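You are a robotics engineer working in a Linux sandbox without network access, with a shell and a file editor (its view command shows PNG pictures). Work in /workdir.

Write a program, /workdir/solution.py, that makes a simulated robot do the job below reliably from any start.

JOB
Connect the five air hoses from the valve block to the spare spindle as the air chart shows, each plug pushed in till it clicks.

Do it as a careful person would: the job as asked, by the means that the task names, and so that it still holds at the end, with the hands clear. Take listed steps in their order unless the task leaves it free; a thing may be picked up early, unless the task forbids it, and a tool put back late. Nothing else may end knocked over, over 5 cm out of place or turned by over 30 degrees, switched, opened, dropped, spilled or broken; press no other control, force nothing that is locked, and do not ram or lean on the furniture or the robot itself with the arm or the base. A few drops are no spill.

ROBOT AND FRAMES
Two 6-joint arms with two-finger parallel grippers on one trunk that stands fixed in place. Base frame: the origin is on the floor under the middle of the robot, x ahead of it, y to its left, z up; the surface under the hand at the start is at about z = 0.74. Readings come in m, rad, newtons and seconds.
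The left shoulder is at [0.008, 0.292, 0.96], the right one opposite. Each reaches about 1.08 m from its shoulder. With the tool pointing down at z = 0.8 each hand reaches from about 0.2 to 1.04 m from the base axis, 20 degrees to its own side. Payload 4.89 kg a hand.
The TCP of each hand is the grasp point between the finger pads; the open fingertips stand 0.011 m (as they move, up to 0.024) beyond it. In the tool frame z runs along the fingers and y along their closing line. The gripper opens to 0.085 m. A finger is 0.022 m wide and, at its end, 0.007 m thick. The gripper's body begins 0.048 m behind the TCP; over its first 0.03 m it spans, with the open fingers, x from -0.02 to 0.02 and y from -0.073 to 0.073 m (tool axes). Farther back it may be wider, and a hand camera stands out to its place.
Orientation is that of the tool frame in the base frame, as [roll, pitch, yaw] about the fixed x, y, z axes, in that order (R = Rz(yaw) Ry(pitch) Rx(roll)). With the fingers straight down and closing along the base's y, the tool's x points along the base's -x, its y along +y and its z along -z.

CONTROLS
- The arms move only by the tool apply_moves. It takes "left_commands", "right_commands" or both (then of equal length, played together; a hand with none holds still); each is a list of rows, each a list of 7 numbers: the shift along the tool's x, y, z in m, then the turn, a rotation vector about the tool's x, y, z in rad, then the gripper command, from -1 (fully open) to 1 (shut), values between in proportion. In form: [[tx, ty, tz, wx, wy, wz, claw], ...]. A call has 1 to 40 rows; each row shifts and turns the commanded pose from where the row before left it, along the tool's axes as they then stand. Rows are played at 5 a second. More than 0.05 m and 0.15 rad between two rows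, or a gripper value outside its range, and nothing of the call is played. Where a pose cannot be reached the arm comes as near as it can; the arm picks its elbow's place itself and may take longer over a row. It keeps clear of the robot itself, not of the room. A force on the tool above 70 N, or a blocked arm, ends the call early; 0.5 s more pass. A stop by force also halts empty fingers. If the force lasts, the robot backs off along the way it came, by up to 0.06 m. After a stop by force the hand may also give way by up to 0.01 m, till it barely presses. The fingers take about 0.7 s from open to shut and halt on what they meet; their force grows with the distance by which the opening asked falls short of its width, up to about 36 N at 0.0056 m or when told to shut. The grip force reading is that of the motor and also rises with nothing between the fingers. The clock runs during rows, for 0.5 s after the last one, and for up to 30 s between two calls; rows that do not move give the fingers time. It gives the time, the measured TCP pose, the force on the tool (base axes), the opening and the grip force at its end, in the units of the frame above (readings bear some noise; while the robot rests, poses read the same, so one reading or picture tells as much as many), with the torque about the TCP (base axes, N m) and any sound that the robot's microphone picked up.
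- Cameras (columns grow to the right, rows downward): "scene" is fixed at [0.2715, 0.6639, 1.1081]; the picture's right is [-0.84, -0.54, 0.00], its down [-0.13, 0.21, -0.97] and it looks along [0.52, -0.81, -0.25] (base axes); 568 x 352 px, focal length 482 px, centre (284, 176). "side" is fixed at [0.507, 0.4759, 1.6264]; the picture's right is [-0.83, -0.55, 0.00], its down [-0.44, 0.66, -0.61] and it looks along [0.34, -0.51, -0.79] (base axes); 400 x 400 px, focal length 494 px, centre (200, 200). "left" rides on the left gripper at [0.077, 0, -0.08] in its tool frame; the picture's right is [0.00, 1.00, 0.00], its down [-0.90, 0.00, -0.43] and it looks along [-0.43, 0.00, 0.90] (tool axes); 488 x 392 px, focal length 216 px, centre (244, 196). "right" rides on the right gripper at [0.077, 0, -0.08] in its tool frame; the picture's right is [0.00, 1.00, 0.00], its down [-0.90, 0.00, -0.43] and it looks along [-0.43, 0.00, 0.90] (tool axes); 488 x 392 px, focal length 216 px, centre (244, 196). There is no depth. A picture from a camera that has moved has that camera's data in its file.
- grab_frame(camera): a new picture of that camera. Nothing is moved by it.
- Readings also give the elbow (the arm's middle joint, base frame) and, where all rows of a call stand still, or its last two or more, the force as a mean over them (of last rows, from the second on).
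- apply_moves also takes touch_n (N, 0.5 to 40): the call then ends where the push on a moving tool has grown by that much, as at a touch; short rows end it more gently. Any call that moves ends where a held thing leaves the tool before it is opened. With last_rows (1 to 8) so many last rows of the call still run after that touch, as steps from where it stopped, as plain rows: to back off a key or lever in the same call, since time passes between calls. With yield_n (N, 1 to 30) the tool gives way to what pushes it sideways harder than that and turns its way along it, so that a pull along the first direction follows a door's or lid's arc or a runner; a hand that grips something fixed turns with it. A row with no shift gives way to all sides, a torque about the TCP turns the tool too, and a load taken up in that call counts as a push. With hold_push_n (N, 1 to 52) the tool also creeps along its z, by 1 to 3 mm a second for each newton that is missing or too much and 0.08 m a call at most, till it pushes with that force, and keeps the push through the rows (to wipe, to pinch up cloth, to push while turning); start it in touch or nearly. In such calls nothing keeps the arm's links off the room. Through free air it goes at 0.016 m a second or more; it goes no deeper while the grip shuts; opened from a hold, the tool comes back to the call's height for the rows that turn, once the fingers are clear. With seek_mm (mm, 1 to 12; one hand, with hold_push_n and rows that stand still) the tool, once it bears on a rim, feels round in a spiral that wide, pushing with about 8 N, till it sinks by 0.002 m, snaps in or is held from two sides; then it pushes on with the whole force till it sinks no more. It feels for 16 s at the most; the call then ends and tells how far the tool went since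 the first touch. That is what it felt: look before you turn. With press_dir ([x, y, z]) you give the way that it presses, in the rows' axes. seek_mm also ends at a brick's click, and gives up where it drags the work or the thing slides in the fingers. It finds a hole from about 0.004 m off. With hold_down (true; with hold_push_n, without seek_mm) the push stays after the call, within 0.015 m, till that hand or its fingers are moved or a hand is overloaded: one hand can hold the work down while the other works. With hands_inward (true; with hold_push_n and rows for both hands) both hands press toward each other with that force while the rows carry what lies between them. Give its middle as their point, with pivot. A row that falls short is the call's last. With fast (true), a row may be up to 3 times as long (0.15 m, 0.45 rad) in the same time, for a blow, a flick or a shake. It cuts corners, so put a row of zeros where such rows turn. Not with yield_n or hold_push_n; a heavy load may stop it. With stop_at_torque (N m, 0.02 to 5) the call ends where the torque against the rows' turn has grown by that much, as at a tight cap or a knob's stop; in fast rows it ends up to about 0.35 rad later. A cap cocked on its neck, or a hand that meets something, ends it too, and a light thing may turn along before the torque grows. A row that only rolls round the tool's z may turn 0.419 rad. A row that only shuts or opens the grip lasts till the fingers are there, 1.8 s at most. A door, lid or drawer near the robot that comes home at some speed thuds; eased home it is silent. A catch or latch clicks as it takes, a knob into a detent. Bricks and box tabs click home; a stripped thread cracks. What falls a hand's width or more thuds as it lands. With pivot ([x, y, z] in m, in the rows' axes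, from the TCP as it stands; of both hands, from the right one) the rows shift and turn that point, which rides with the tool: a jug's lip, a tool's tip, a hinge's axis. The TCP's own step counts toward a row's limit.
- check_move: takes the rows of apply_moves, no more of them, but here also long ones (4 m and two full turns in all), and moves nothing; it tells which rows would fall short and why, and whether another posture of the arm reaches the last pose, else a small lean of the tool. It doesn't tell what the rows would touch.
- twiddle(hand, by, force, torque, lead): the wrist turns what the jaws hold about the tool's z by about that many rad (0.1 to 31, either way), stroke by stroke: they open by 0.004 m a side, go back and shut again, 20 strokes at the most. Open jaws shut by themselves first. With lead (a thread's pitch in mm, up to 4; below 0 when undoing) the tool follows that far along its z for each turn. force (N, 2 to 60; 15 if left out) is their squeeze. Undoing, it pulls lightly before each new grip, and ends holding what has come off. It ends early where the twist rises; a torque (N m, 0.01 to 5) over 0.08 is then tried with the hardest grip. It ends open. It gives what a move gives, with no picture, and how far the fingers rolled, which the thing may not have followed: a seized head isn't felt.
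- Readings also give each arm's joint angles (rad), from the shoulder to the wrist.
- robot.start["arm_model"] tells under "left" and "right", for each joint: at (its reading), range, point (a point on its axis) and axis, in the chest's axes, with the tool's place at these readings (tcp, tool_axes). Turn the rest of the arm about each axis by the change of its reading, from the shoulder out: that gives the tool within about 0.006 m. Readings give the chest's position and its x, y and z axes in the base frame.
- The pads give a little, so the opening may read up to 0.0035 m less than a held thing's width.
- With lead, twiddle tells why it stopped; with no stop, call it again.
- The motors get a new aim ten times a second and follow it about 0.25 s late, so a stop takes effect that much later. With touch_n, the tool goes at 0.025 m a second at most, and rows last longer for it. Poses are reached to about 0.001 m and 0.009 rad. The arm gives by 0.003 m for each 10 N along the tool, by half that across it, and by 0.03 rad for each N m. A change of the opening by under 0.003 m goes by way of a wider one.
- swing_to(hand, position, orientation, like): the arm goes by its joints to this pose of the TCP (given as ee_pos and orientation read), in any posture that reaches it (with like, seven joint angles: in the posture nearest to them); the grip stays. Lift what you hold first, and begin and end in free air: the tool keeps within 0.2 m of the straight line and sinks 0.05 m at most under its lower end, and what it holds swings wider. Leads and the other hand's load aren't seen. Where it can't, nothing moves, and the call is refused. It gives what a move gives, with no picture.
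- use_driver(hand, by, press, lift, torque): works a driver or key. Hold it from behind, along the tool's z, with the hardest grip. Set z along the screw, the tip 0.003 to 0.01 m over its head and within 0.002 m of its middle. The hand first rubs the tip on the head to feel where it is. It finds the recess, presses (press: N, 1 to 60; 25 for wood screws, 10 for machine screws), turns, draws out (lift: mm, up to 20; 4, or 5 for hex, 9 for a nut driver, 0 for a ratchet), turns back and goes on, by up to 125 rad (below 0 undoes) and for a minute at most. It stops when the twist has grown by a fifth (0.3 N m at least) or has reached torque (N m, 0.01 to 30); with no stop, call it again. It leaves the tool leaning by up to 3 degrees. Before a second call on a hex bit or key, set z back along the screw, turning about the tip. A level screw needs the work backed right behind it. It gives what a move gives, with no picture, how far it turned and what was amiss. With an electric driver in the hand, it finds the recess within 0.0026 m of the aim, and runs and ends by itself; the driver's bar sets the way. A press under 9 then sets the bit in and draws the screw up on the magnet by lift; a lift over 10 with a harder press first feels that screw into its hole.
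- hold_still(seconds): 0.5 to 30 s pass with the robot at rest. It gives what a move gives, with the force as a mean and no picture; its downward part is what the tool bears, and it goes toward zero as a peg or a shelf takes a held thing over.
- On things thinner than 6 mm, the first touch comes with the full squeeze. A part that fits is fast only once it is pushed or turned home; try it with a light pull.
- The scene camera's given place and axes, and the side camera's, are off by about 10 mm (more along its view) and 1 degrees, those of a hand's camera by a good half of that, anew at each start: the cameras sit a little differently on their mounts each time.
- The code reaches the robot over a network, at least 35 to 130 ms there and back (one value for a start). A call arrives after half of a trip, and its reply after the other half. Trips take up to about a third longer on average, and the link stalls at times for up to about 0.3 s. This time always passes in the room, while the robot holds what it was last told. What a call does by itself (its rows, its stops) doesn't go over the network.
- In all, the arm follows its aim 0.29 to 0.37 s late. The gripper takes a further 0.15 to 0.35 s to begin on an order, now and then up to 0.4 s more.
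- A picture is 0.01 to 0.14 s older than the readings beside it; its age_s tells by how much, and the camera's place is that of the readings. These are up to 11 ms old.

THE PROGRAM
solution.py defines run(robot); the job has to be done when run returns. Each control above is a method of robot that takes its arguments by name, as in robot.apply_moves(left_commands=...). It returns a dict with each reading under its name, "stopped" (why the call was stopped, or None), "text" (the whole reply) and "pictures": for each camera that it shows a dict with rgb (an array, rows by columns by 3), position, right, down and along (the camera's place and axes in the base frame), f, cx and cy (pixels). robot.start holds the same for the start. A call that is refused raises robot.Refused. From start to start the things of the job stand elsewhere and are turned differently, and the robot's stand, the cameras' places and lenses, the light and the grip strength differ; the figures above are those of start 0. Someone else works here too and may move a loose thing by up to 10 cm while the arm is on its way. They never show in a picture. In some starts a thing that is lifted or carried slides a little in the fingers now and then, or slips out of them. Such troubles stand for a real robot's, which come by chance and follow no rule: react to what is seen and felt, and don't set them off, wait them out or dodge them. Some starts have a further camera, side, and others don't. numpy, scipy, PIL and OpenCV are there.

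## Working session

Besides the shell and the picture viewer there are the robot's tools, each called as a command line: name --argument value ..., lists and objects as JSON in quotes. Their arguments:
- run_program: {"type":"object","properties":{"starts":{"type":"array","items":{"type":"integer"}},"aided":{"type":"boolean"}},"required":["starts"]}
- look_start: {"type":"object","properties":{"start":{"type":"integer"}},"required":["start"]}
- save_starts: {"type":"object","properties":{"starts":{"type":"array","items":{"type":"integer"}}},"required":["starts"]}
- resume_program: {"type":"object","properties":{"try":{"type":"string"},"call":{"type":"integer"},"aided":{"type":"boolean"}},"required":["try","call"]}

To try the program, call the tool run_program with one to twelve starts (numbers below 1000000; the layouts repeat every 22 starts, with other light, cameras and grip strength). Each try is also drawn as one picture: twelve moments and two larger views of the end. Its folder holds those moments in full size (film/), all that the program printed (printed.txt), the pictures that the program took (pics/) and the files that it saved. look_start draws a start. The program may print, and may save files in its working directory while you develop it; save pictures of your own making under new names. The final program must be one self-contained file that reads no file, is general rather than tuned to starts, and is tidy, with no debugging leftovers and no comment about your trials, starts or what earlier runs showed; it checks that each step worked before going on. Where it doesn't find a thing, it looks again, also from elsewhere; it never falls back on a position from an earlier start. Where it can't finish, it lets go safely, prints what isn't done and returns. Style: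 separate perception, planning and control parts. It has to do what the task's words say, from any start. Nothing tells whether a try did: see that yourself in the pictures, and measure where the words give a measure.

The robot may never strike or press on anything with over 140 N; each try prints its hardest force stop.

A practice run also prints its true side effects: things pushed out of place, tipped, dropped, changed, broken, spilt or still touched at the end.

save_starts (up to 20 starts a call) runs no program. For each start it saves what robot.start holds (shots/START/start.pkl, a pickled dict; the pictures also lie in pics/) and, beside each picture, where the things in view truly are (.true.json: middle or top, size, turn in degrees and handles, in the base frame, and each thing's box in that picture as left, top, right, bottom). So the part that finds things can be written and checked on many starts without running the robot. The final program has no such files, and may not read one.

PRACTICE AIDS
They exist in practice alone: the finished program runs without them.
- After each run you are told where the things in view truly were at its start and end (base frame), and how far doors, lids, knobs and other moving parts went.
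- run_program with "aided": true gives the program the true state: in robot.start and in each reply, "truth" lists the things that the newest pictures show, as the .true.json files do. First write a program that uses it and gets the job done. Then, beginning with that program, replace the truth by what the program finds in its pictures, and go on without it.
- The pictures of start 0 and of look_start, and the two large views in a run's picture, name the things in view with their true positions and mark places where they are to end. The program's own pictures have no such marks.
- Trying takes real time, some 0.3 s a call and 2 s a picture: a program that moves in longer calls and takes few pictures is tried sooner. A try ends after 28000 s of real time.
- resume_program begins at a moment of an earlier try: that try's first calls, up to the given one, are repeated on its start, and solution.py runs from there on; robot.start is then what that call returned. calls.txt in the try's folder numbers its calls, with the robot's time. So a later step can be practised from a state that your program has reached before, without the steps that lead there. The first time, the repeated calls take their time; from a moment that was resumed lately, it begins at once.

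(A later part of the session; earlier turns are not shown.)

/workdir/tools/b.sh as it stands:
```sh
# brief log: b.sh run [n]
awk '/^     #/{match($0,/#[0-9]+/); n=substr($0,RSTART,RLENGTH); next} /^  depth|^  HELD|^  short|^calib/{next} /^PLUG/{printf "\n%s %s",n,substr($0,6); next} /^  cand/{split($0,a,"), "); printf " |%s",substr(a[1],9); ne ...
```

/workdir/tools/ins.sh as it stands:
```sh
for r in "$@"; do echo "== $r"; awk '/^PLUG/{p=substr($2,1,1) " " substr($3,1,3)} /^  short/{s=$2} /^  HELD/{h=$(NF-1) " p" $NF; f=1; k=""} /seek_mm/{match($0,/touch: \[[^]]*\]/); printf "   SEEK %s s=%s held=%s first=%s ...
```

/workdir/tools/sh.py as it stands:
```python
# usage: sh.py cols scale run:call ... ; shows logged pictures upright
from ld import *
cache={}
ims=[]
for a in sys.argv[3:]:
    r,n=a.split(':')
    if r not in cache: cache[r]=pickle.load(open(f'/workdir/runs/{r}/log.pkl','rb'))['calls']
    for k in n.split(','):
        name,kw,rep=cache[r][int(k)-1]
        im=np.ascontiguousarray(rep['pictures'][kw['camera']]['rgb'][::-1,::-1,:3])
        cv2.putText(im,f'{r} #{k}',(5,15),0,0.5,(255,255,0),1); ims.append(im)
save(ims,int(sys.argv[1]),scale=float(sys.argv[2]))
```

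run_program --starts '[44,50,52,54,55,57,58,59,61,62,65,60]'

```text
start 44: the program ran to its end; ended at 427 s after 230 calls; force stops 0; side effects: none; picture: runs/016_start44/film.png
truly, at the start (base frame, m): green air hose middle [0.698, -0.087, 0.744]; green hose plug middle [0.765, 0.237, 0.748], turned 166.0 degrees; green hose plug middle [0.693, -0.417, 0.748], turned 8.0 degrees; blue air hose middle [0.66, -0.234, 0.744]; blue hose plug middle [0.68, 0.087, 0.748], turned -2.0 degrees; blue hose plug middle [0.637, -0.555, 0.748], turned 179.0 degrees; orange air hose middle [0.807, -0.29, 0.744]; orange hose plug middle [0.783, 0.04, 0.748], turned 174.0 degrees; orange hose plug middle [0.865, -0.617, 0.748], turned 10.0 degrees; red air hose middle [0.712, -0.098, 0.745]; red hose plug middle [0.705, 0.22, 0.748], turned 173.0 degrees; red hose plug middle [0.755, -0.415, 0.748], turned 5.0 degrees; yellow air hose middle [0.85, -0.065, 0.744]; yellow hose plug middle [0.89, 0.266, 0.748], turned -6.0 degrees; yellow hose plug middle [0.801, -0.394, 0.748], turned 179.0 degrees
truly, at the end (base frame, m): green air hose middle [0.709, -0.182, 0.761]; green hose plug middle [0.864, -0.069, 0.782], turned -90.0 degrees; green hose plug middle [0.864, -0.355, 0.782], turned -90.0 degrees; blue air hose middle [0.724, -0.105, 0.769]; blue hose plug middle [0.864, 0.093, 0.782], turned -89.0 degrees; blue hose plug middle [0.863, -0.301, 0.782], turned -90.0 degrees; orange air hose middle [0.704, -0.277, 0.757]; orange hose plug middle [0.864, -0.123, 0.782], turned -88.0 degrees; orange hose plug middle [0.864, -0.409, 0.782], turned -91.0 degrees; red air hose middle [0.709, -0.109, 0.761]; red hose plug middle [0.864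, 0.039, 0.782], turned -89.0 degrees; red hose plug middle [0.864, -0.247, 0.782], turned -89.0 degrees; yellow air hose middle [0.732, -0.238, 0.76]; yellow hose plug middle [0.864, -0.015, 0.782], turned -91.0 degrees; yellow hose plug middle [0.864, -0.463, 0.782], turned -89.0 degrees
END t 426.6 calls 230 cpu 32

start 50: the program ran to its end; ended at 447 s after 240 calls; force stops 0; side effects: none; picture: runs/016_start50/film.png
truly, at the start (base frame, m): green air hose middle [0.637, -0.005, 0.744]; green hose plug middle [0.653, 0.328, 0.748], turned -2.0 degrees; green hose plug middle [0.619, -0.338, 0.748], turned 176.0 degrees; blue air hose middle [0.672, -0.043, 0.744]; blue hose plug middle [0.686, 0.278, 0.748], turned 0.0 degrees; blue hose plug middle [0.654, -0.364, 0.748], turned 176.0 degrees; orange air hose middle [0.709, 0.022, 0.744]; orange hose plug middle [0.701, 0.355, 0.748], turned -176.0 degrees; orange hose plug middle [0.717, -0.311, 0.748], turned 2.0 degrees; red air hose middle [0.763, -0.028, 0.746]; red hose plug middle [0.79, 0.292, 0.748], turned 175.0 degrees; red hose plug middle [0.784, -0.346, 0.748], turned 11.0 degrees; yellow air hose middle [0.771, 0.076, 0.744]; yellow hose plug middle [0.751, 0.402, 0.748], turned -11.0 degrees; yellow hose plug middle [0.792, -0.25, 0.748], turned 170.0 degrees
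truly, at the end (base frame, m): green air hose middle [0.716, 0.002, 0.761]; green hose plug middle [0.864, 0.131, 0.782], turned -88.0 degrees; green hose plug middle [0.864, -0.155, 0.782], turned -89.0 degrees; blue air hose middle [0.734, 0.073, 0.759]; blue hose plug middle [0.864, 0.292, 0.782], turned -65.0 degrees; blue hose plug middle [0.864, -0.101, 0.782], turned -90.0 degrees; orange air hose middle [0.728, -0.087, 0.765]; orange hose plug middle [0.864, 0.077, 0.782], turned 86.0 degrees; orange hose plug middle [0.864, -0.209, 0.782], turned 87.0 degrees; red air hose middle [0.714, 0.066, 0.761]; red hose plug middle [0.864, 0.239, 0.782], turned 89.0 degrees; red hose plug middle [0.864, -0.047, 0.782], turned -146.0 degrees; yellow air hose middle [0.739, -0.02, 0.761]; yellow hose plug middle [0.864, 0.185, 0.782], turned -90.0 degrees; yellow hose plug middle [0.864, -0.263, 0.782], turned -92.0 degrees
END t 446.8 calls 240 cpu 31

start 52: the program ran to its end; ended at 614 s after 320 calls; force stops 0; side effects: none; picture: runs/016_start52/film.png
truly, at the start (base frame, m): green air hose middle [0.638, -0.069, 0.744]; green hose plug middle [0.643, 0.264, 0.748], turned 0.0 degrees; green hose plug middle [0.631, -0.403, 0.748], turned 178.0 degrees; blue air hose middle [0.68, -0.035, 0.744]; blue hose plug middle [0.689, 0.287, 0.748], turned 150.0 degrees; blue hose plug middle [0.67, -0.356, 0.748], turned 7.0 degrees; orange air hose middle [0.86, -0.202, 0.744]; orange hose plug middle [0.841, 0.131, 0.748], turned 0.0 degrees; orange hose plug middle [0.877, -0.534, 0.748], turned -178.0 degrees; red air hose middle [0.804, -0.101, 0.744]; red hose plug middle [0.756, 0.217, 0.748], turned 10.0 degrees; red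 hose plug middle [0.844, -0.419, 0.748], turned -177.0 degrees; yellow air hose middle [0.851, 0.014, 0.746]; yellow hose plug middle [0.891, 0.345, 0.748], turned -3.0 degrees; yellow hose plug middle [0.801, -0.316, 0.748], turned 172.0 degrees
truly, at the end (base frame, m): green air hose middle [0.71, -0.078, 0.761]; green hose plug middle [0.864, 0.031, 0.782], turned -88.0 degrees; green hose plug middle [0.864, -0.255, 0.782], turned -91.0 degrees; blue air hose middle [0.726, -0.002, 0.764]; blue hose plug middle [0.864, 0.193, 0.782], turned -81.0 degrees; blue hose plug middle [0.864, -0.201, 0.782], turned -90.0 degrees; orange air hose middle [0.704, -0.166, 0.758]; orange hose plug middle [0.864, -0.023, 0.782], turned -89.0 degrees; orange hose plug middle [0.864, -0.309, 0.782], turned -90.0 degrees; red air hose middle [0.717, -0.033, 0.76]; red hose plug middle [0.864, 0.139, 0.782], turned -6.0 degrees; red hose plug middle [0.864, -0.147, 0.782], turned -89.0 degrees; yellow air hose middle [0.732, -0.13, 0.763]; yellow hose plug middle [0.864, 0.085, 0.782], turned -88.0 degrees; yellow hose plug middle [0.864, -0.363, 0.782], turned -91.0 degrees
Trying again: the red hose does not lie as it seemed to.
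Trying again: the red hose does not lie as it seemed to.
END t 613.7 calls 320 cpu 42

start 54: the program ran to its end; ended at 430 s after 243 calls; force stops 0; side effects: none; picture: runs/016_start54/film.png
truly, at the start (base frame, m): green air hose middle [0.653, -0.046, 0.744]; green hose plug middle [0.654, 0.288, 0.748], turned 1.0 degrees; green hose plug middle [0.651, -0.379, 0.748], turned 179.0 degrees; blue air hose middle [0.689, -0.093, 0.744]; blue hose plug middle [0.689, 0.229, 0.748], turned 152.0 degrees; blue hose plug middle [0.69, -0.414, 0.748], turned 9.0 degrees; orange air hose middle [0.733, -0.105, 0.744]; orange hose plug middle [0.73, 0.229, 0.748], turned 1.0 degrees; orange hose plug middle [0.734, -0.438, 0.748], turned 180.0 degrees; red air hose middle [0.852, 0.041, 0.744]; red hose plug middle [0.868, 0.362, 0.748], turned 176.0 degrees; red hose plug middle [0.838, -0.28, 0.748], turned -2.0 degrees; yellow air hose middle [0.813, -0.105, 0.744]; yellow hose plug middle [0.837, 0.227, 0.748], turned -3.0 degrees; yellow hose plug middle [0.787, -0.438, 0.748], turned 175.0 degrees
truly, at the end (base frame, m): green air hose middle [0.702, -0.108, 0.761]; green hose plug middle [0.864, 0.031, 0.782], turned 35.0 degrees; green hose plug middle [0.864, -0.255, 0.782], turned -97.0 degrees; blue air hose middle [0.726, -0.005, 0.764]; blue hose plug middle [0.864, 0.193, 0.782], turned -83.0 degrees; blue hose plug middle [0.864, -0.201, 0.782], turned -91.0 degrees; orange air hose middle [0.706, -0.192, 0.76]; orange hose plug middle [0.864, -0.023, 0.782], turned -88.0 degrees; orange hose plug middle [0.864, -0.309, 0.782], turned -90.0 degrees; red air hose middle [0.716, -0.021, 0.756]; red hose plug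 middle [0.864, 0.139, 0.782], turned 79.0 degrees; red hose plug middle [0.864, -0.147, 0.782], turned -91.0 degrees; yellow air hose middle [0.731, -0.133, 0.76]; yellow hose plug middle [0.864, 0.085, 0.782], turned -86.0 degrees; yellow hose plug middle [0.864, -0.363, 0.782], turned -95.0 degrees
Trying again: the red hose does not lie as it seemed to.
END t 429.8 calls 243 cpu 33

start 55: the program ran to its end; ended at 498 s after 270 calls; force stops 0; side effects: none; picture: runs/016_start55/film.png
truly, at the start (base frame, m): green air hose middle [0.703, 0.083, 0.745]; green hose plug middle [0.747, 0.413, 0.748], turned 172.0 degrees; green hose plug middle [0.649, -0.246, 0.748], turned -8.0 degrees; blue air hose middle [0.648, 0.085, 0.744]; blue hose plug middle [0.623, 0.405, 0.748], turned -176.0 degrees; blue hose plug middle [0.716, -0.227, 0.748], turned 19.0 degrees; orange air hose middle [0.733, -0.006, 0.745]; orange hose plug middle [0.717, 0.327, 0.748], turned -8.0 degrees; orange hose plug middle [0.741, -0.339, 0.748], turned -179.0 degrees; red air hose middle [0.84, -0.116, 0.744]; red hose plug middle [0.831, 0.206, 0.748], turned -176.0 degrees; red hose plug middle [0.843, -0.437, 0.748], turned 1.0 degrees; yellow air hose middle [0.854, 0.05, 0.744]; yellow hose plug middle [0.847, 0.384, 0.748], turned 2.0 degrees; yellow hose plug middle [0.858, -0.283, 0.748], turned -180.0 degrees
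truly, at the end (base frame, m): green air hose middle [0.703, -0.053, 0.761]; green hose plug middle [0.864, 0.081, 0.782], turned 80.0 degrees; green hose plug middle [0.864, -0.205, 0.782], turned -105.0 degrees; blue air hose middle [0.726, 0.045, 0.764]; blue hose plug middle [0.864, 0.243, 0.782], turned -90.0 degrees; blue hose plug middle [0.864, -0.151, 0.782], turned -89.0 degrees; orange air hose middle [0.705, -0.14, 0.758]; orange hose plug middle [0.864, 0.027, 0.782], turned -87.0 degrees; orange hose plug middle [0.864, -0.259, 0.782], turned -91.0 degrees; red air hose middle [0.712, 0.035, 0.755]; red hose plug middle [0.864, 0.189, 0.782], turned 87.0 degrees; red hose plug middle [0.864, -0.097, 0.782], turned -93.0 degrees; yellow air hose middle [0.735, -0.082, 0.758]; yellow hose plug middle [0.864, 0.135, 0.782], turned -91.0 degrees; yellow hose plug middle [0.864, -0.313, 0.782], turned -93.0 degrees
Trying again: the blue plug did not click in.
Trying again: the fingers shut on nothing.
END t 498.1 calls 270 cpu 35

start 57: the program ran to its end; ended at 464 s after 245 calls; force stops 0; side effects: none; picture: runs/016_start57/film.png
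truly, at the start (base frame, m): green air hose middle [0.696, 0.036, 0.745]; green hose plug middle [0.715, 0.368, 0.748], turned 173.0 degrees; green hose plug middle [0.649, -0.292, 0.748], turned -16.0 degrees; blue air hose middle [0.667, -0.086, 0.744]; blue hose plug middle [0.667, 0.232, 0.748], turned 171.0 degrees; blue hose plug middle [0.678, -0.405, 0.748], turned -6.0 degrees; orange air hose middle [0.729, -0.111, 0.744]; orange hose plug middle [0.739, 0.223, 0.748], turned -1.0 degrees; orange hose plug middle [0.717, -0.444, 0.748], turned 177.0 degrees; red air hose middle [0.805, -0.116, 0.745]; red hose plug middle [0.781, 0.201, 0.748], turned -3.0 degrees; red hose plug middle [0.862, -0.431, 0.748], turned -173.0 degrees; yellow air hose middle [0.836, 0.001, 0.744]; yellow hose plug middle [0.83, 0.334, 0.748], turned 1.0 degrees; yellow hose plug middle [0.795, -0.326, 0.748], turned 159.0 degrees
truly, at the end (base frame, m): green air hose middle [0.715, -0.068, 0.765]; green hose plug middle [0.864, 0.031, 0.782], turned -88.0 degrees; green hose plug middle [0.864, -0.255, 0.782], turned -83.0 degrees; blue air hose middle [0.726, -0.013, 0.764]; blue hose plug middle [0.864, 0.193, 0.782], turned 62.0 degrees; blue hose plug middle [0.864, -0.201, 0.782], turned -91.0 degrees; orange air hose middle [0.702, -0.174, 0.759]; orange hose plug middle [0.864, -0.023, 0.782], turned -89.0 degrees; orange hose plug middle [0.864, -0.309, 0.782], turned -88.0 degrees; red air hose middle [0.718, -0.031, 0.757]; red hose plug middle [0.864, 0.139, 0.782], turned -88.0 degrees; red hose plug middle [0.864, -0.147, 0.782], turned -90.0 degrees; yellow air hose middle [0.735, -0.133, 0.758]; yellow hose plug middle [0.864, 0.085, 0.782], turned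 -88.0 degrees; yellow hose plug middle [0.864, -0.363, 0.782], turned -91.0 degrees
Trying again: the green hose does not lie as it seemed to.
END t 464.2 calls 245 cpu 33

start 58: the program ran to its end; ended at 408 s after 227 calls; force stops 0; side effects: none; picture: runs/016_start58/film.png
truly, at the start (base frame, m): green air hose middle [0.651, -0.049, 0.744]; green hose plug middle [0.652, 0.284, 0.748], turned 1.0 degrees; green hose plug middle [0.649, -0.383, 0.748], turned 179.0 degrees; blue air hose middle [0.713, 0.002, 0.744]; blue hose plug middle [0.718, 0.323, 0.748], turned 15.0 degrees; blue hose plug middle [0.708, -0.32, 0.748], turned 107.0 degrees; orange air hose middle [0.842, 0.013, 0.744]; orange hose plug middle [0.814, 0.344, 0.748], turned -174.0 degrees; orange hose plug middle [0.854, -0.32, 0.748], turned 2.0 degrees; red air hose middle [0.773, -0.105, 0.744]; red hose plug middle [0.766, 0.217, 0.748], turned -179.0 degrees; red hose plug middle [0.783, -0.426, 0.748], turned 2.0 degrees; yellow air hose middle [0.79, -0.137, 0.746]; yellow hose plug middle [0.692, 0.18, 0.748], turned -148.0 degrees; yellow hose plug middle [0.852, -0.464, 0.748], turned 7.0 degrees
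truly, at the end (base frame, m): green air hose middle [0.702, -0.111, 0.762]; green hose plug middle [0.864, 0.031, 0.782], turned -87.0 degrees; green hose plug middle [0.864, -0.255, 0.782], turned -91.0 degrees; blue air hose middle [0.726, -0.002, 0.763]; blue hose plug middle [0.864, 0.193, 0.782], turned 92.0 degrees; blue hose plug middle [0.864, -0.201, 0.782], turned -91.0 degrees; orange air hose middle [0.716, -0.193, 0.761]; orange hose plug middle [0.864, -0.023, 0.782], turned -89.0 degrees; orange hose plug middle [0.864, -0.309, 0.782], turned -88.0 degrees; red air hose middle [0.713, -0.018, 0.758]; red hose plug middle [0.864, 0.139, 0.782], turned -85.0 degrees; red hose plug middle [0.864, -0.147, 0.782], turned -87.0 degrees; yellow air hose middle [0.731, -0.135, 0.759]; yellow hose plug middle [0.864, 0.085, 0.782], turned -91.0 degrees; yellow hose plug middle [0.864, -0.363, 0.782], turned -91.0 degrees
END t 407.5 calls 227 cpu 29

start 59: the program ran to its end; ended at 411 s after 228 calls; force stops 0; side effects: none; picture: runs/016_start59/film.png
truly, at the start (base frame, m): green air hose middle [0.628, -0.111, 0.744]; green hose plug middle [0.617, 0.222, 0.748], turned 3.0 degrees; green hose plug middle [0.636, -0.445, 0.748], turned -179.0 degrees; blue air hose middle [0.68, -0.018, 0.744]; blue hose plug middle [0.688, 0.303, 0.748], turned 150.0 degrees; blue hose plug middle [0.672, -0.34, 0.748], turned 7.0 degrees; orange air hose middle [0.758, -0.172, 0.744]; orange hose plug middle [0.72, 0.159, 0.748], turned 8.0 degrees; orange hose plug middle [0.796, -0.504, 0.748], turned -175.0 degrees; red air hose middle [0.848, -0.008, 0.744]; red hose plug middle [0.901, 0.309, 0.748], turned -10.0 degrees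; red hose plug middle [0.803, -0.327, 0.748], turned 171.0 degrees; yellow air hose middle [0.826, -0.05, 0.745]; yellow hose plug middle [0.816, 0.281, 0.748], turned -6.0 degrees; yellow hose plug middle [0.827, -0.381, 0.748], turned 170.0 degrees
truly, at the end (base frame, m): green air hose middle [0.702, -0.114, 0.761]; green hose plug middle [0.864, 0.031, 0.782], turned -89.0 degrees; green hose plug middle [0.864, -0.255, 0.782], turned -92.0 degrees; blue air hose middle [0.726, -0.002, 0.765]; blue hose plug middle [0.864, 0.193, 0.782], turned -72.0 degrees; blue hose plug middle [0.864, -0.201, 0.782], turned -92.0 degrees; orange air hose middle [0.702, -0.171, 0.759]; orange hose plug middle [0.864, -0.023, 0.782], turned -89.0 degrees; orange hose plug middle [0.864, -0.309, 0.782], turned -89.0 degrees; red air hose middle [0.71, -0.006, 0.757]; red hose plug middle [0.864, 0.139, 0.782], turned -79.0 degrees; red hose plug middle [0.864, -0.147, 0.782], turned -92.0 degrees; yellow air hose middle [0.734, -0.135, 0.758]; yellow hose plug middle [0.864, 0.085, 0.782], turned -88.0 degrees; yellow hose plug middle [0.864, -0.363, 0.782], turned -91.0 degrees
END t 411.4 calls 228 cpu 32

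start 61: the program ran to its end; ended at 497 s after 268 calls; force stops 0; side effects: none; picture: runs/016_start61/film.png
truly, at the start (base frame, m): green air hose middle [0.634, -0.1, 0.744]; green hose plug middle [0.648, 0.233, 0.748], turned -2.0 degrees; green hose plug middle [0.618, -0.433, 0.748], turned 176.0 degrees; blue air hose middle [0.689, -0.116, 0.744]; blue hose plug middle [0.684, 0.206, 0.748], turned 153.0 degrees; blue hose plug middle [0.694, -0.437, 0.748], turned 9.0 degrees; orange air hose middle [0.758, 0.026, 0.744]; orange hose plug middle [0.791, 0.358, 0.748], turned -4.0 degrees; orange hose plug middle [0.723, -0.306, 0.748], turned 173.0 degrees; red air hose middle [0.764, -0.09, 0.746]; red hose plug middle [0.73, 0.226, 0.748], turned 19.0 degrees; red hose plug middle [0.755, -0.411, 0.748], turned 178.0 degrees; yellow air hose middle [0.85, -0.134, 0.744]; yellow hose plug middle [0.835, 0.199, 0.748], turned 3.0 degrees
truly, at the end (base frame, m): green air hose middle [0.702, -0.124, 0.762]; green hose plug middle [0.864, 0.031, 0.782], turned -86.0 degrees; green hose plug middle [0.864, -0.255, 0.782], turned -90.0 degrees; blue air hose middle [0.725, -0.002, 0.77]; blue hose plug middle [0.864, 0.193, 0.782], turned -41.0 degrees; blue hose plug middle [0.864, -0.201, 0.782], turned -90.0 degrees; orange air hose middle [0.71, -0.139, 0.758]; orange hose plug middle [0.864, -0.023, 0.782], turned -90.0 degrees; orange hose plug middle [0.864, -0.309, 0.782], turned -90.0 degrees; red air hose middle [0.71, -0.009, 0.762]; red hose plug middle [0.864, 0.139, 0.782], turned -91.0 degrees; red hose plug middle [0.864, -0.147, 0.782], turned -84.0 degrees; yellow air hose middle [0.733, -0.139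, 0.757]; yellow hose plug middle [0.864, 0.085, 0.782], turned -84.0 degrees; yellow hose plug middle [0.864, -0.363, 0.782], turned -92.0 degrees
Trying again: the red hose does not lie as it seemed to.
Trying again: the blue plug did not click in.
END t 497.1 calls 268 cpu 34

start 62: the program ran to its end; ended at 850 s after 534 calls; force stops 0; side effects: none; picture: runs/016_start62/film.png
truly, at the start (base frame, m): green air hose middle [0.667, 0.01, 0.744]; green hose plug middle [0.671, 0.344, 0.748], turned 0.0 degrees; green hose plug middle [0.661, -0.323, 0.748], turned 178.0 degrees; blue air hose middle [0.649, -0.107, 0.744]; blue hose plug middle [0.66, 0.215, 0.748], turned 177.0 degrees; blue hose plug middle [0.639, -0.428, 0.748], turned -1.0 degrees; orange air hose middle [0.746, -0.021, 0.744]; orange hose plug middle [0.746, 0.313, 0.748], turned 1.0 degrees; orange hose plug middle [0.744, -0.354, 0.748], turned 179.0 degrees; red air hose middle [0.763, -0.113, 0.744]; red hose plug middle [0.761, 0.208, 0.748], turned 180.0 degrees; red hose plug middle [0.768, -0.435, 0.748], turned 2.0 degrees; yellow air hose middle [0.824, -0.049, 0.744]; yellow hose plug middle [0.8, 0.284, 0.748], turned 5.0 degrees; yellow hose plug middle [0.846, -0.382, 0.748], turned -177.0 degrees
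truly, at the end (base frame, m): green air hose middle [0.69, 0.016, 0.757]; green hose plug middle [0.864, 0.031, 0.782], turned -89.0 degrees; green hose plug middle [0.774, -0.188, 0.751], turned -38.0 degrees; blue air hose middle [0.726, -0.011, 0.76]; blue hose plug middle [0.864, 0.193, 0.782], turned -84.0 degrees; blue hose plug middle [0.864, -0.201, 0.782], turned -91.0 degrees; orange air hose middle [0.727, -0.134, 0.761]; orange hose plug middle [0.864, -0.023, 0.782], turned -90.0 degrees; orange hose plug middle [0.864, -0.309, 0.782], turned -89.0 degrees; red air hose middle [0.715, -0.022, 0.756]; red hose plug middle [0.864, 0.139, 0.782], turned -79.0 degrees; red hose plug middle [0.864, -0.147, 0.782], turned -91.0 degrees; yellow air hose middle [0.733, -0.14, 0.757]; yellow hose plug middle [0.864, 0.085, 0.782], turned -86.0 degrees; yellow hose plug middle [0.864, -0.363, 0.782], turned -93.0 degrees
Trying again: the green hose does not lie as it seemed to.
Trying again: the green hose does not lie as it seemed to.
Trying again: the green hose does not lie as it seemed to.
Trying again: the green hose does not lie as it seemed to.
Trying again: the green hose does not lie as it seemed to.
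Trying again: the green hose does not lie as it seemed to.
Trying again: the green hose does not lie as it seemed to.
Trying again: the green hose does not lie as it seemed to.
Trying again: the green hose does not lie as it seemed to.
Trying again: the green hose does not lie as it seemed to.
Trying again: the green hose does not lie as it seemed to.
Trying again: the green hose does not lie as it seemed to.
Trying again: the green hose does not lie as it seemed to.
Trying again: the green hose does not lie as it seemed to.
Trying again: the green hose does not lie as it seemed to.
Trying again: the green hose does not lie as it seemed to.
Trying again: the green hose does not lie as it seemed to.
Trying again: the green hose does not lie as it seemed to.
Trying again: the green hose does not lie as it seemed to.
Trying again: the green hose does not lie as it seemed to.
Trying again: the green hose does not lie as it seemed to.
Trying again: the green hose does not lie as it seemed to.
Trying again: the green hose does not lie as it seemed to.
Trying again: the green hose does not lie as it seemed to.
Trying again: the green hose does not lie as it seemed to.
Trying again: the green hose does not lie as it seemed to.
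Trying again: the green hose does not lie as it seemed to.
Trying again: the green hose does not lie as it seemed to.
Trying again: the green hose does not lie as it seemed to.
Trying again: the green hose does not lie as it seemed to.
Trying again: the green hose does not lie as it seemed to.
Trying again: the green hose does not lie as it seemed to.
Trying again: the green hose does not lie as it seemed to.
Trying again: the green hose does not lie as it seemed to.
Trying again: the green hose does not lie as it seemed to.
Trying again: the green hose does not lie as it seemed to.
Not done: the green hose is not connected to the spindle.
END t 849.7 calls 534 cpu 117

start 65: the program ran to its end; ended at 536 s after 288 calls; force stops 0; side effects: none; picture: runs/016_start65/film.png
truly, at the start (base frame, m): green air hose middle [0.626, 0.046, 0.744]; green hose plug middle [0.631, 0.379, 0.748], turned 0.0 degrees; green hose plug middle [0.619, -0.288, 0.748], turned 178.0 degrees; blue air hose middle [0.775, 0.158, 0.745]; blue hose plug middle [0.809, 0.471, 0.748], turned 8.0 degrees; blue hose plug middle [0.659, -0.139, 0.748], turned 152.0 degrees; orange air hose middle [0.68, 0.014, 0.747]; orange hose plug middle [0.756, 0.324, 0.748], turned -26.0 degrees; orange hose plug middle [0.715, -0.31, 0.748], turned -168.0 degrees; red air hose middle [0.726, 0.068, 0.745]; red hose plug middle [0.686, 0.383, 0.748], turned 176.0 degrees; red hose plug middle [0.781, -0.246, 0.748], turned 3.0 degrees; yellow air hose middle [0.831, 0.027, 0.744]; yellow hose plug middle [0.848, 0.36, 0.748], turned -2.0 degrees; yellow hose plug middle [0.812, -0.306, 0.748], turned 176.0 degrees
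truly, at the end (base frame, m): green air hose middle [0.712, -0.008, 0.763]; green hose plug middle [0.864, 0.131, 0.782], turned -91.0 degrees; green hose plug middle [0.864, -0.155, 0.782], turned -90.0 degrees; blue air hose middle [0.727, 0.097, 0.76]; blue hose plug middle [0.864, 0.293, 0.782], turned -89.0 degrees; blue hose plug middle [0.864, -0.101, 0.782], turned -93.0 degrees; orange air hose middle [0.707, -0.044, 0.758]; orange hose plug middle [0.864, 0.077, 0.782], turned -90.0 degrees; orange hose plug middle [0.864, -0.209, 0.782], turned -91.0 degrees; red air hose middle [0.71, 0.087, 0.759]; red hose plug middle [0.864, 0.239, 0.782], turned 88.0 degrees; red hose plug middle [0.864, -0.047, 0.782], turned 98.0 degrees; yellow air hose middle [0.733, -0.038, 0.757]; yellow hose plug middle [0.864, 0.185, 0.782], turned -87.0 degrees; yellow hose plug middle [0.864, -0.263, 0.782], turned -93.0 degrees
Trying again: the blue hose does not lie as it seemed to.
END t 535.5 calls 288 cpu 39

start 60: the program ran to its end; ended at 399 s after 226 calls; force stops 0; side effects: none; picture: runs/016_start60/film.png
truly, at the start (base frame, m): green air hose middle [0.705, -0.168, 0.745]; green hose plug middle [0.634, 0.156, 0.748], turned 6.0 degrees; green hose plug middle [0.756, -0.494, 0.748], turned 178.0 degrees; blue air hose middle [0.685, -0.033, 0.744]; blue hose plug middle [0.666, 0.286, 0.748], turned 12.0 degrees; blue hose plug middle [0.676, -0.354, 0.748], turned -178.0 degrees; orange air hose middle [0.864, -0.149, 0.744]; orange hose plug middle [0.861, 0.185, 0.748], turned 1.0 degrees; orange hose plug middle [0.864, -0.482, 0.748], turned 179.0 degrees; red air hose middle [0.781, -0.072, 0.744]; red hose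 plug middle [0.78, 0.25, 0.748], turned 180.0 degrees; red hose plug middle [0.785, -0.393, 0.748], turned 1.0 degrees; yellow air hose middle [0.842, -0.025, 0.744]; yellow hose plug middle [0.848, 0.308, 0.748], turned 0.0 degrees; yellow hose plug middle [0.834, -0.359, 0.748], turned 178.0 degrees
truly, at the end (base frame, m): green air hose middle [0.702, -0.118, 0.761]; green hose plug middle [0.864, 0.031, 0.782], turned 89.0 degrees; green hose plug middle [0.864, -0.255, 0.782], turned 90.0 degrees; blue air hose middle [0.726, 0.0, 0.767]; blue hose plug middle [0.864, 0.193, 0.782], turned -79.0 degrees; blue hose plug middle [0.864, -0.201, 0.782], turned -87.0 degrees; orange air hose middle [0.706, -0.192, 0.759]; orange hose plug middle [0.864, -0.023, 0.782], turned -86.0 degrees; orange hose plug middle [0.864, -0.309, 0.782], turned -87.0 degrees; red air hose middle [0.711, -0.01, 0.759]; red hose plug middle [0.864, 0.139, 0.782], turned 62.0 degrees; red hose plug middle [0.864, -0.147, 0.782], turned -88.0 degrees; yellow air hose middle [0.733, -0.135, 0.758]; yellow hose plug middle [0.864, 0.085, 0.782], turned -87.0 degrees; yellow hose plug middle [0.864, -0.363, 0.782], turned -89.0 degrees
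END t 399.4 calls 226 cpu 30
```

```bash
cd /workdir; ls runs/016_start62 | head; sh tools/b.sh 016_start62 22 | cut -c1-230; grep -n "grab_frame" runs/016_start62/debug.txt | sed -n '48,66p' | awk '{printf "%s ",$2}'
```

```text
calls.txt
debug.txt
film
film.png
log.pkl
pics
printed.txt
solution.py
 ; edge {'r': [], 'o': [], 'y': [], 'g': [(0.68, 0.076)], 'b': [(0.69, 0.054)]}
#23 secure blue |(0.82, [0.639, -0.426], -1.61 c0.84 ; grasp r [ 0.64 -0.423] [ 0. 0. -1.] h -1.61 r 0.008 o 28 cost 0.07 fit None ; resting [ 0.706 -0.432] -1.61
#35 valve orange 0 |(0.87, [0.746, 0.311], 1.57 c0.9 ; grasp l [0.745 0.307] [ 0. 0. -1.] h 1.57 r 0.008 o 28 cost -0.01 fit 0 ; edge {'r': [], 'o': [], 'y': [], 'g': [(0.66, 0.076)], 'b': [(0.62, 0.118)]}
#53 valve green 0 |(0.82, [0.67, 0.344], 1.57 c0.84 ; grasp l [0.67 0.34] [ 0. 0. -1.] h 1.57 r 0.008 o 28 cost -0.01 fit 0 ; edge {'r': [], 'o': [], 'y': [], 'g': [(0.64, 0.056)], 'b': [(0.66, 0.118)]}
#70 secure green |(0.78, [0.641, -0.337], -1.87)] c0.83 ; grasp r [ 0.642 -0.335] [ 0. 0. -1.] h -1.87 r 0.008 o 28 cost 0.07 fit None ; resting [ 0.726 -0.332] -1.57
#83 valve yellow 0 |(0.82, [0.8, 0.281], 1.64 c0.87 ; grasp l [0.8 0.278] [ 0. 0. -1.] h 1.64 r 0.008 o 28 cost -0.01 fit 0 ; edge {'r': [], 'o': [], 'y': [], 'g': [], 'b': [(0.61, 0.128)]}
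#101 valve red 0 |(0.86, [0.759, 0.207], 1.57 c0.86 ; grasp l [0.759 0.204] [ 0. 0. -1.] h 1.57 r 0.008 o 28 cost -0.01 fit 0 ; edge {'r': [], 'o': [], 'y': [], 'g': [], 'b': [(0.61, 0.128)]}
#118 valve blue 0 |(0.84, [0.653, 0.185], 1.45 c0.86 ; grasp l [0.653 0.183] [ 0. 0. -1.] h 1.45 r 0.008 o 28 cost -0.01 fit 0 ; edge {'r': [], 'o': [], 'y': [], 'g': [(0.58, 0.116)], 'b': [(0.64, 0.11)]}
#135 spindle red 0 |(0.84, [0.755, -0.415], -1.54 c0.89 ; grasp r [ 0.757 -0.445] [ 0. 0. -1.] h -1.54 r 0.0037 o 19 cost 0.11 fit None ; resting [ 0.727 -0.444] -1.54
#148 spindle red 1 |(0.84, [0.725, -0.415], -1.54 c0.86 ; grasp r [ 0.726 -0.412] [ 0. 0. -1.] h -1.54 r 0.008 o 28 cost -0.01 fit 0 ; edge {'r': [], 'o': [], 'y': [], 'g': [(0.63, 0.104)], 'b': [(0.6, 0.104)]}
#166 spindle blue 0 |(0.82, [0.691, -0.343], -1.43 c0.85 ; grasp r [ 0.691 -0.341] [ 0. 0. -1.] h -1.43 r 0.008 o 28 cost -0.01 fit 0 ; edge {'r': [], 'o': [], 'y': [], 'g': [], 'b': []}
#184 spindle green 0 |(0.57, [0.772, -0.191], -0.75)] |(0.43, [0.874, 0.059], 1.57 |(0.64, [0.774, -0.19], -0.86 c0.38 ;Trying again: the green hose does not lie as it seemed to.
#192 spindle green 1 |(0.58, [0.772, -0.19], -0.79)] |(0.51, [0.875, 0.061], 1.57 |(0.63, [0.774, -0.19], -0.86 c0.39 ;Trying again: the green hose does not lie as it seemed to. ; edge {'r': [], 'o': [], 'y': [], 'g': [], 'b': []}
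#202 spindle orange 0 |(0.84, [0.794, -0.45], -1.24 c0.88 ; grasp r [ 0.793 -0.447] [ 0. 0. -1.] h -1.24 r 0.008 o 28 cost -0.01 fit 0
#218 spindle green 2 |(0.57, [0.772, -0.19], -0.79)] |(0.49, [0.874, 0.06], -1.57 |(0.63, [0.774, -0.189], -0.86 c0.42 ;Trying again: the green hose does not lie as it seemed to. ; edge {'r': [], 'o': [(0.46, 0.121)], 'y': [], 'g'
#228 spindle yellow 0 |(0.79, [0.845, -0.412], -0.93 c0.86 ; grasp r [ 0.841 -0.412] [ 0.1 0.07 -0.99] h -0.93 r 0.008 o 28 cost 0.02 fit 0
#244 spindle green 3 |(0.54, [0.774, -0.186], -0.79)] |(0.43, [0.874, 0.06], 1.57 |(0.62, [0.775, -0.186], -0.89 c0.43 ;Trying again: the green hose does not lie as it seemed to.
#252 spindle green 4 |(0.54, [0.773, -0.186], -0.79)] |(0.51, [0.876, 0.061], -1.64 |(0.62, [0.775, -0.186], -0.89 c0.45 ;Trying again: the green hose does not lie as it seemed to.
#260 spindle green 5 |(0.53, [0.773, -0.186], -0.79)] |(0.44, [0.874, 0.06], -1.57 |(0.62, [0.775, -0.185], -0.89 c0.42 ;Trying again: the green hose does not lie as it seemed to.
#268 spindle green 6 |(0.53, [0.773, -0.186], -0.79)] |(0.51, [0.876, 0.06], 1.5 |(0.63, [0.774, -0.186], -0.89 c0.44 ;Trying again: the green hose does not lie as it seemed to.
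#276 spindle green 7 |(0.53, [0.773, -0.186], -0.79)] |(0.51, [0.875, 0.06], 1.54 |(0.63, [0.775, -0.186], -0.93 c0.44 ;Trying again: the green hose does not lie as it seemed to.
#284 spindle green 8 |(0.54, [0.773, -0.186], -0.79)] |(0.5, [0.875, 0.06], 1.57 |(0.63, [0.774, -0.186], -0.89 c0.44 ;Trying again: the green hose does not lie as it seemed to.
#184 #186 #188 #190 #192 #194 #196 #198 #200 #202 #204 #206 #213 #220 #222 #224 #226 #228 #230 
```

```bash
cd /workdir/tools && python3 sh.py 2 1.6 016_start62:168,186,190,192
```

```text
(no output)
```

View /workdir/v/a.png

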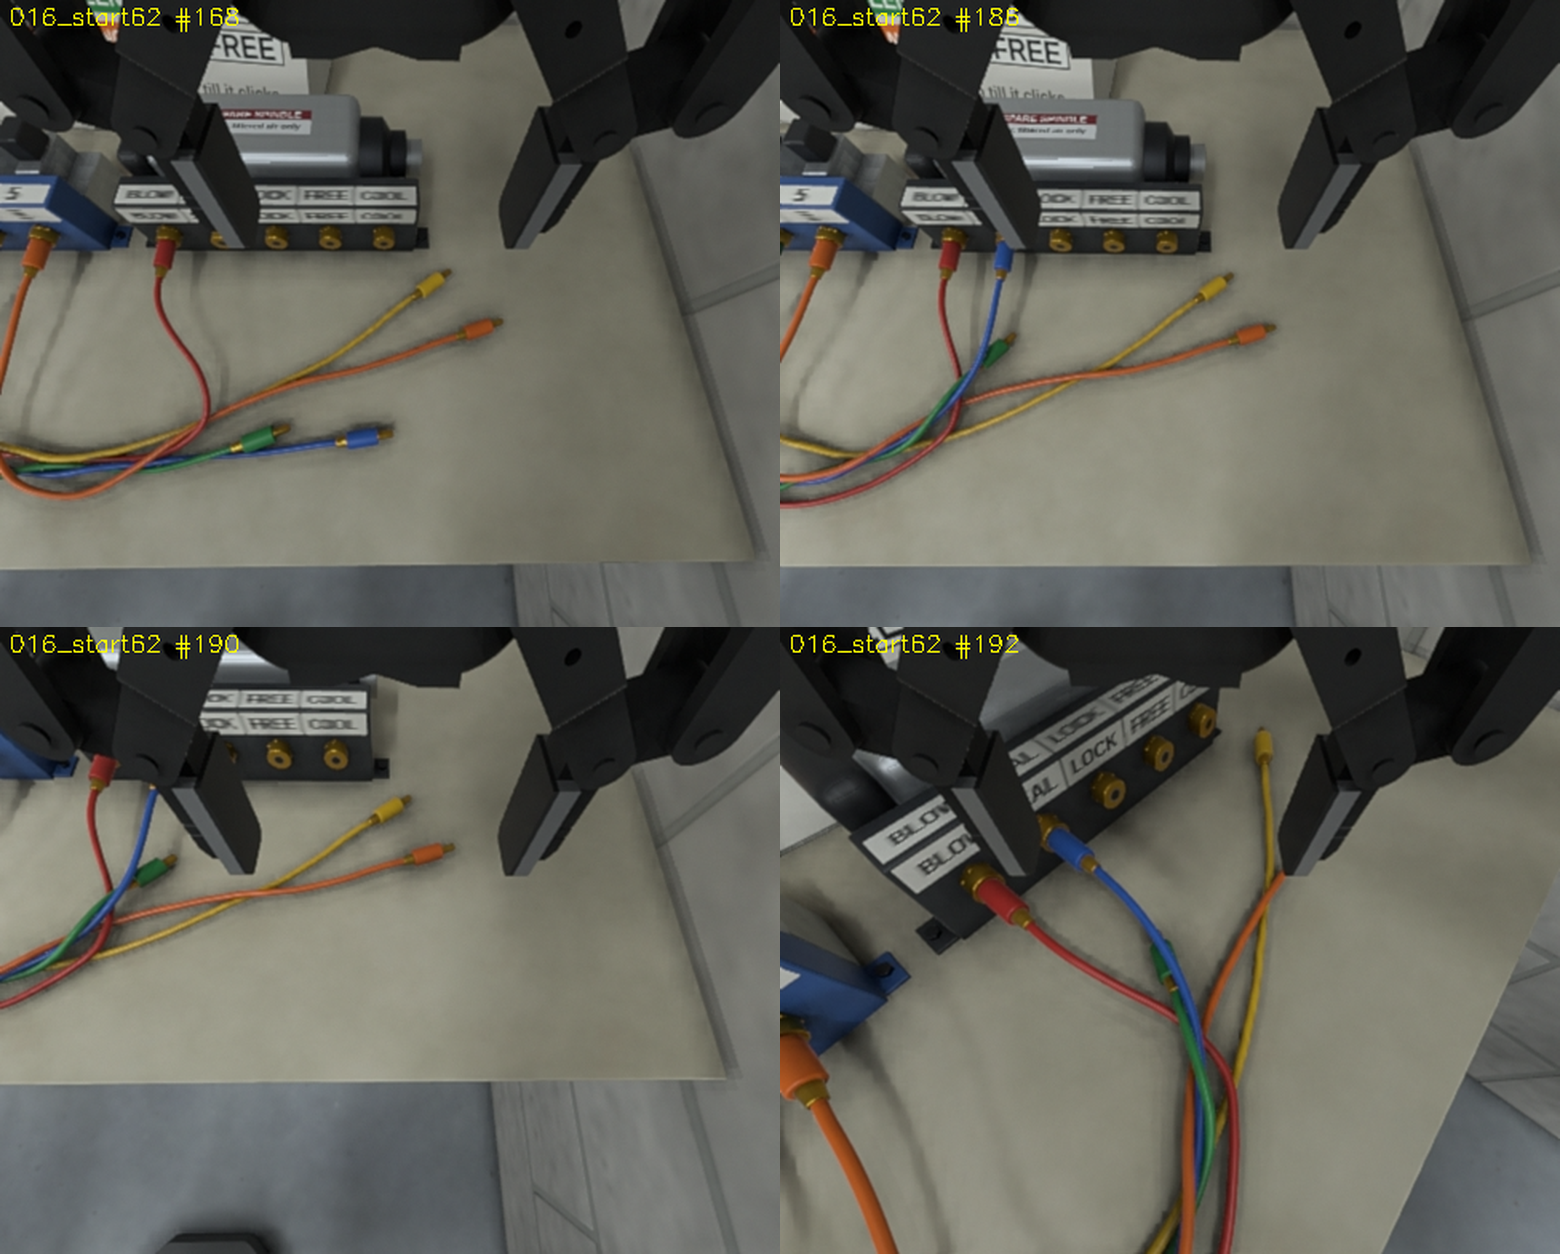

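```bash
cd /workdir && for s in 52 54 55 57 61 65 44 50; do echo "=== $s"; sh tools/b.sh 016_start$s | sed 's/; edge.*//; s/; gaps.*//' | grep -v "r 0.008 o 2[28] cost \(-0.01\|0.0[0-9]\) fit 0[.0-9]* *$" | cut -c1-220; done; sh tools/ins.sh runs/016_* | grep -v SEEK | paste - - | cut -c1-150
```

```text
=== 52
 
#23 secure green |(0.83, [0.631, -0.402], -1.61)] c0.85 ; grasp r [ 0.631 -0.398] [ 0. 0. -1.] h -1.61 r 0.008 o 28 cost 0.07 fit None ; resting [ 0.706 -0.402] -1.61
#35 valve orange 0 |(0.84, [0.841, 0.129], 1.57 c0.9 ; grasp l [0.839 0.158] [ 0.12 -0. -0.99] h 1.57 r 0.0037 o 19 cost 0.13 fit None ; resting [0.794 0.284] 1.57
#133 spindle red 0 |(0.85, [0.84, -0.401], -1.43 c0.9 ; grasp r [ 0.845 -0.429] [ 0. 0. -1.] h -1.41 r 0.0037 o 19 cost 0.11 fit None ; resting [ 0.741 -0.394] -1.41
#146 spindle red 1 |(0.82, [0.734, -0.372], -1.5 c0.86 ; grasp r [ 0.732 -0.345] [ 0. 0. -1.] h -1.5 r 0.005 o 22 cost 0.31 fit None ; resting [ 0.794 -0.246] -1.5
#158 spindle red 2 |(0.62, [0.79, -0.287], 2.06)] c0.57 ;Trying again: the red hose does not lie as it seemed to.
#162 spindle red 3 |(0.62, [0.791, -0.286], 2.06)] c0.57 ;Trying again: the red hose does not lie as it seemed to. 
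#168 spindle blue 0 |(0.83, [0.66, -0.316], -1.5 c0.86 ; grasp r [ 0.662 -0.346] [ 0. 0. -1.] h -1.52 r 0.0037 o 13 cost 0.11 fit None ; resting [ 0.786 -0.372] -1.22
#180 spindle blue 1 |(0.82, [0.757, -0.346], -1.12 c0.83 ; grasp r [ 0.743 -0.322] [ 0. 0. -1.] h -1.08 r 0.005 o 16 cost 0.1 fit None ; resting [ 0.782 -0.24 ] -1.08
#226 spindle red 4 |(0.78, [0.781, -0.35], -1.2)] c0.8 ; grasp r [ 0.792 -0.379] [ 0. 0. -1.] h -1.2 r 0.0037 o 13 cost 0.11 fit None ; resting [ 0.766 -0.382] -1.2
#238 spindle red 5 |(0.79, [0.755, -0.355], -1.17 c0.81 ; grasp r [ 0.766 -0.383] [ 0. 0. -1.] h -1.17 r 0.0037 o 13 cost 0.11 fit None ; resting [ 0.807 -0.342] -1.17
#250 spindle red 6 |(0.78, [0.794, -0.317], -0.98 c0.75 ; grasp r [ 0.793 -0.317] [ 0. 0. -1.] h -0.98 r 0.008 o 28 cost 0.17 fit 0 
#268 spindle orange 0 |(0.83, [0.912, -0.452], -0.79 ; grasp r [ 0.818 -0.359] [ 0. 0. -1.] h -0.76 r 0.003 o 18 cost 0.18 fit None ; resting [ 0.701 -0.322] -0.76
=== 54
 
#57 valve yellow 0 |(0.79, [0.837, 0.224], 1.5 c0.87 ; grasp l [0.839 0.254] [ 0. 0. -1.] h 1.5 r 0.0037 o 19 cost 0.11 fit None ; resting [0.799 0.264] 1.5
#120 spindle red 0 |(0.83, [0.869, -0.344], -1.17 ; grasp r [ 0.821 -0.24 ] [ 0. 0. -1.] h -1.08 r 0.003 o 18 cost 0.16 fit None ; resting [ 0.688 -0.221] -1.08
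#133 spindle red 1 |(0.83, [0.755, -0.322], -1.05 ;Trying again: the red hose does not lie as it seemed to.
#137 spindle red 2 |(0.83, [0.755, -0.323], -1.01 c0.86 ; grasp r [ 0.754 -0.32 ] [ 0. 0. -1.] h -1.01 r 0.008 o 28 cost 0.17 fit 0 
#155 spindle blue 0 |(0.76, [0.675, -0.325], -1.47 c0.82 ; grasp r [ 0.678 -0.355] [ 0. 0. -1.] h -1.47 r 0.0037 o 13 cost 0.23 fit None ; resting [ 0.789 -0.344] -1.47
=== 55
 
#23 valve orange 0 |(0.85, [0.716, 0.325], 1.68 c0.9 ; grasp l [0.714 0.353] [ 0. 0. -1.] h 1.68 r 0.0037 o 19 cost 0.11 fit None ; resting [0.783 0.364] 1.68
#139 spindle blue 0 |(0.81, [0.676, -0.238], -1.2 c0.85 ; grasp r [ 0.676 -0.236] [ 0. 0. -1.] h -1.2 r 0.008 o 28 cost 0.18 fit 0 ;Trying again: the blue plug did not click in.
#157 spindle blue 1 
#215 spindle yellow 0 |(0.62, [0.884, -0.367], -1.05 ; grasp r [ 0.862 -0.331] [ 0.58 0.36 -0.73] h -1.01 r 0.003 o 0 cost 0.23 fit None
#226 spindle yellow 1 |(0.86, [0.847, -0.361], -1.01 c0.89 ; grasp r [ 0.844 -0.359] [ 0.1 0.06 -0.99] h -1.01 r 0.008 o 28 cost 0.02 fit 0 ;Trying again: the fingers shut on nothing.
#236 spindle yellow 2 |(0.86, [0.849, -0.361], -1.01 c0.89 ; grasp r [ 0.833 -0.333] [ 0.08 -0.13 -0.99] h -1.01 r 0.005 o 16 cost 0.12 fit None ; resting [ 0.778 -0.338] -1.01
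=== 57
 
#40 secure green |(0.81, [0.646, -0.289], -1.8 c0.84 ; grasp r [ 0.647 -0.287] [ 0. 0. -1.] h -1.8 r 0.008 o 28 cost 0.07 fit None ; resting [ 0.736 -0.312] -1.8
#122 spindle red 0 |(0.82, [0.858, -0.413], -1.34)] c0.88 ; grasp r [ 0.863 -0.441] [ 0.12 0.03 -0.99] h -1.34 r 0.0037 o 19 cost 0.13 fit None ; resting [ 0.79 -0.444] -1.34
#171 spindle green 0 |(0.8, [0.705, -0.366], -1.64 ;Trying again: the green hose does not lie as it seemed to.
#175 spindle green 1 |(0.76, [0.706, -0.366], -1.64 ; grasp r [ 0.712 -0.252] [ 0. 0. -1.] h -1.64 r 0.003 o 12 cost 0.17 fit None ; resting [ 0.762 -0.241] -1.64
=== 61
 
#23 secure green |(0.84, [0.619, -0.431], -1.64 c0.85 ; grasp r [ 0.619 -0.429] [ 0. 0. -1.] h -1.62 r 0.008 o 28 cost 0.07 fit None ; resting [ 0.706 -0.521] -1.62
#87 valve red 0 |(0.84, [0.699, 0.198], 1.38 ;Trying again: the red hose does not lie as it seemed to.
#91 valve red 1 |(0.85, [0.699, 0.198], 1.38 c0.89 ; grasp l [0.706 0.228] [ 0. 0. -1.] h 1.38 r 0.0037 o 13 cost 0.11 fit None ; resting [0.751 0.223] 1.38
#137 spindle red 0 |(0.85, [0.742, -0.402], -1.38 ; grasp r [ 0.701 -0.147] [ 0. 0. -1.] h -1.5 r 0.003 o 12 cost 0.27 fit None ; resting [ 0.735 -0.09 ] -1.5
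#168 spindle blue 0 |(0.83, [0.658, -0.313], -1.31 c0.84 ; grasp r [ 0.658 -0.312] [ 0. 0. -1.] h -1.31 r 0.008 o 28 cost 0.1 fit 0 ;Trying again: the blue plug did not click in.
#186 spindle blue 1 
=== 65
 
#23 secure green |(0.8, [0.619, -0.286], -1.61)] c0.83 ; grasp r [ 0.619 -0.283] [ 0. 0. -1.] h -1.61 r 0.008 o 28 cost 0.07 fit None ; resting [ 0.706 -0.391] -1.61
#53 valve green 0 |(0.84, [0.626, 0.255], 1.47 c0.84 ; grasp l [0.623 0.229] [ 0. 0. -1.] h 1.47 r 0.005 o 16 cost 0.1 fit None ; resting [0.703 0.226] 1.47
#133 secure blue |(0.72, [0.619, -0.151], -2.09 c0.76 ; grasp r [ 0.605 -0.178] [ 0. 0. -1.] h -2.09 r 0.0037 o 19 cost 0.11 fit None ; resting [ 0.705 -0.224] -1.6
#146 spindle red 0 |(0.78, [0.789, -0.259], -1.12 ; grasp r [ 0.763 -0.205] [ 0. 0. -1.] h -1.04 r 0.003 o 18 cost 0.13 fit None ; resting [ 0.739 -0.21 ] -1.04
#176 spindle blue 0 |(0.71, [0.65, -0.188], -1.68 c0.75 ; grasp r [ 0.647 -0.218] [ 0. 0. -1.] h -1.68 r 0.0037 o 19 cost 0.11 fit None ; resting [ 0.713 -0.214] -1.68
#188 spindle blue 1 |(0.48, [0.708, -0.188], -1.47 |(0.5, [0.708, -0.19], -1.47 |(0.61, [0.707, -0.189], 1.68 c0.52 ;Trying again: the blue hose does not lie as it seemed to.
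#196 spindle blue 2 |(0.48, [0.708, -0.187], -1.47 |(0.44, [0.698, -0.134], -1.54 |(0.6, [0.707, -0.189], -1.4 ; grasp r [0.679 0.013] [ 0. 0. -1.] h -1.32 r 0.003 o 12 cost 0.23 fit None ; resting [0.768 0.107] -1.32
#212 spindle blue 3 |(0.73, [0.756, -0.145], -1.15 c0.75 ; grasp r [ 0.755 -0.142] [ 0. 0. -1.] h -1.15 r 0.008 o 28 cost 0.12 fit 0 
=== 44
 
#23 secure blue |(0.83, [0.636, -0.554], -1.61 c0.85 ; grasp r [ 0.637 -0.551] [ 0. 0. -1.] h -1.61 r 0.008 o 28 cost 0.07 fit None ; resting [ 0.705 -0.562] -1.61
#142 spindle blue 0 |(0.83, [0.68, -0.402], -1.15 ; grasp r [ 0.662 -0.363] [ 0. 0. -1.] h -1.2 r 0.003 o 12 cost 0.12 fit None ; resting [ 0.718 -0.376] -1.2
=== 50
 
#23 secure green |(0.82, [0.619, -0.337], -1.64)] c0.84 ; grasp r [ 0.619 -0.334] [ 0. 0. -1.] h -1.64 r 0.008 o 28 cost 0.07 fit None ; resting [ 0.706 -0.401] -1.64
#140 spindle blue 0 |(0.81, [0.653, -0.253], -1.64 c0.84 ; grasp r [ 0.652 -0.282] [ 0. 0. -1.] h -1.61 r 0.0037 o 13 cost 0.11 fit None ; resting [ 0.735 -0.294] -1.61
#152 spindle blue 1 |(0.81, [0.73, -0.255], -1.27 c0.85 ; grasp r [ 0.729 -0.253] [ 0. 0. -1.] h -1.27 r 0.008 o 28 cost 0.11 fit 0 
#170 spindle green 0 |(0.8, [0.719, -0.388], -1.61 c0.84 ; grasp r [ 0.717 -0.414] [-0.01 -0.15 -0.99] h -1.62 r 0.0037 o 13 cost 0.13 fit None ; resting [ 0.784 -0.421] -1.62
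== runs/016_start44	   depths 11 11 4 12 5 5 5 12 11 10
== runs/016_start50	   depths 10 12 3 4 11 11 3 3 10 10
== runs/016_start52	   depths 4 12 10 11 12 4 11 3 6 6
== runs/016_start54	   depths 10 7 10 3 11 11 10 11 10 11
== runs/016_start55	   ROCK
   depths 11 12 9 12 2 4 4 11 12 11 10	== runs/016_start57
   depths 10 11 9 11 11 12 11 4 4 10	== runs/016_start58
   depths 10 12 4 11 4 4 12 7 2 10	== runs/016_start59
   depths 4 8 10 8 11 7 11 10 4 11	== runs/016_start60
   depths 12 8 11 12 4 4 4 10 10 3	== runs/016_start61
   ROCK	   ROCK
   depths 10 8 10 11 12 12 2 4 8 10 0	== runs/016_start62
   depths 10 11 10 11 11 12 12 10 11	== runs/016_start65
   depths 10 11 11 7 8 3 2 11 6 6	
```

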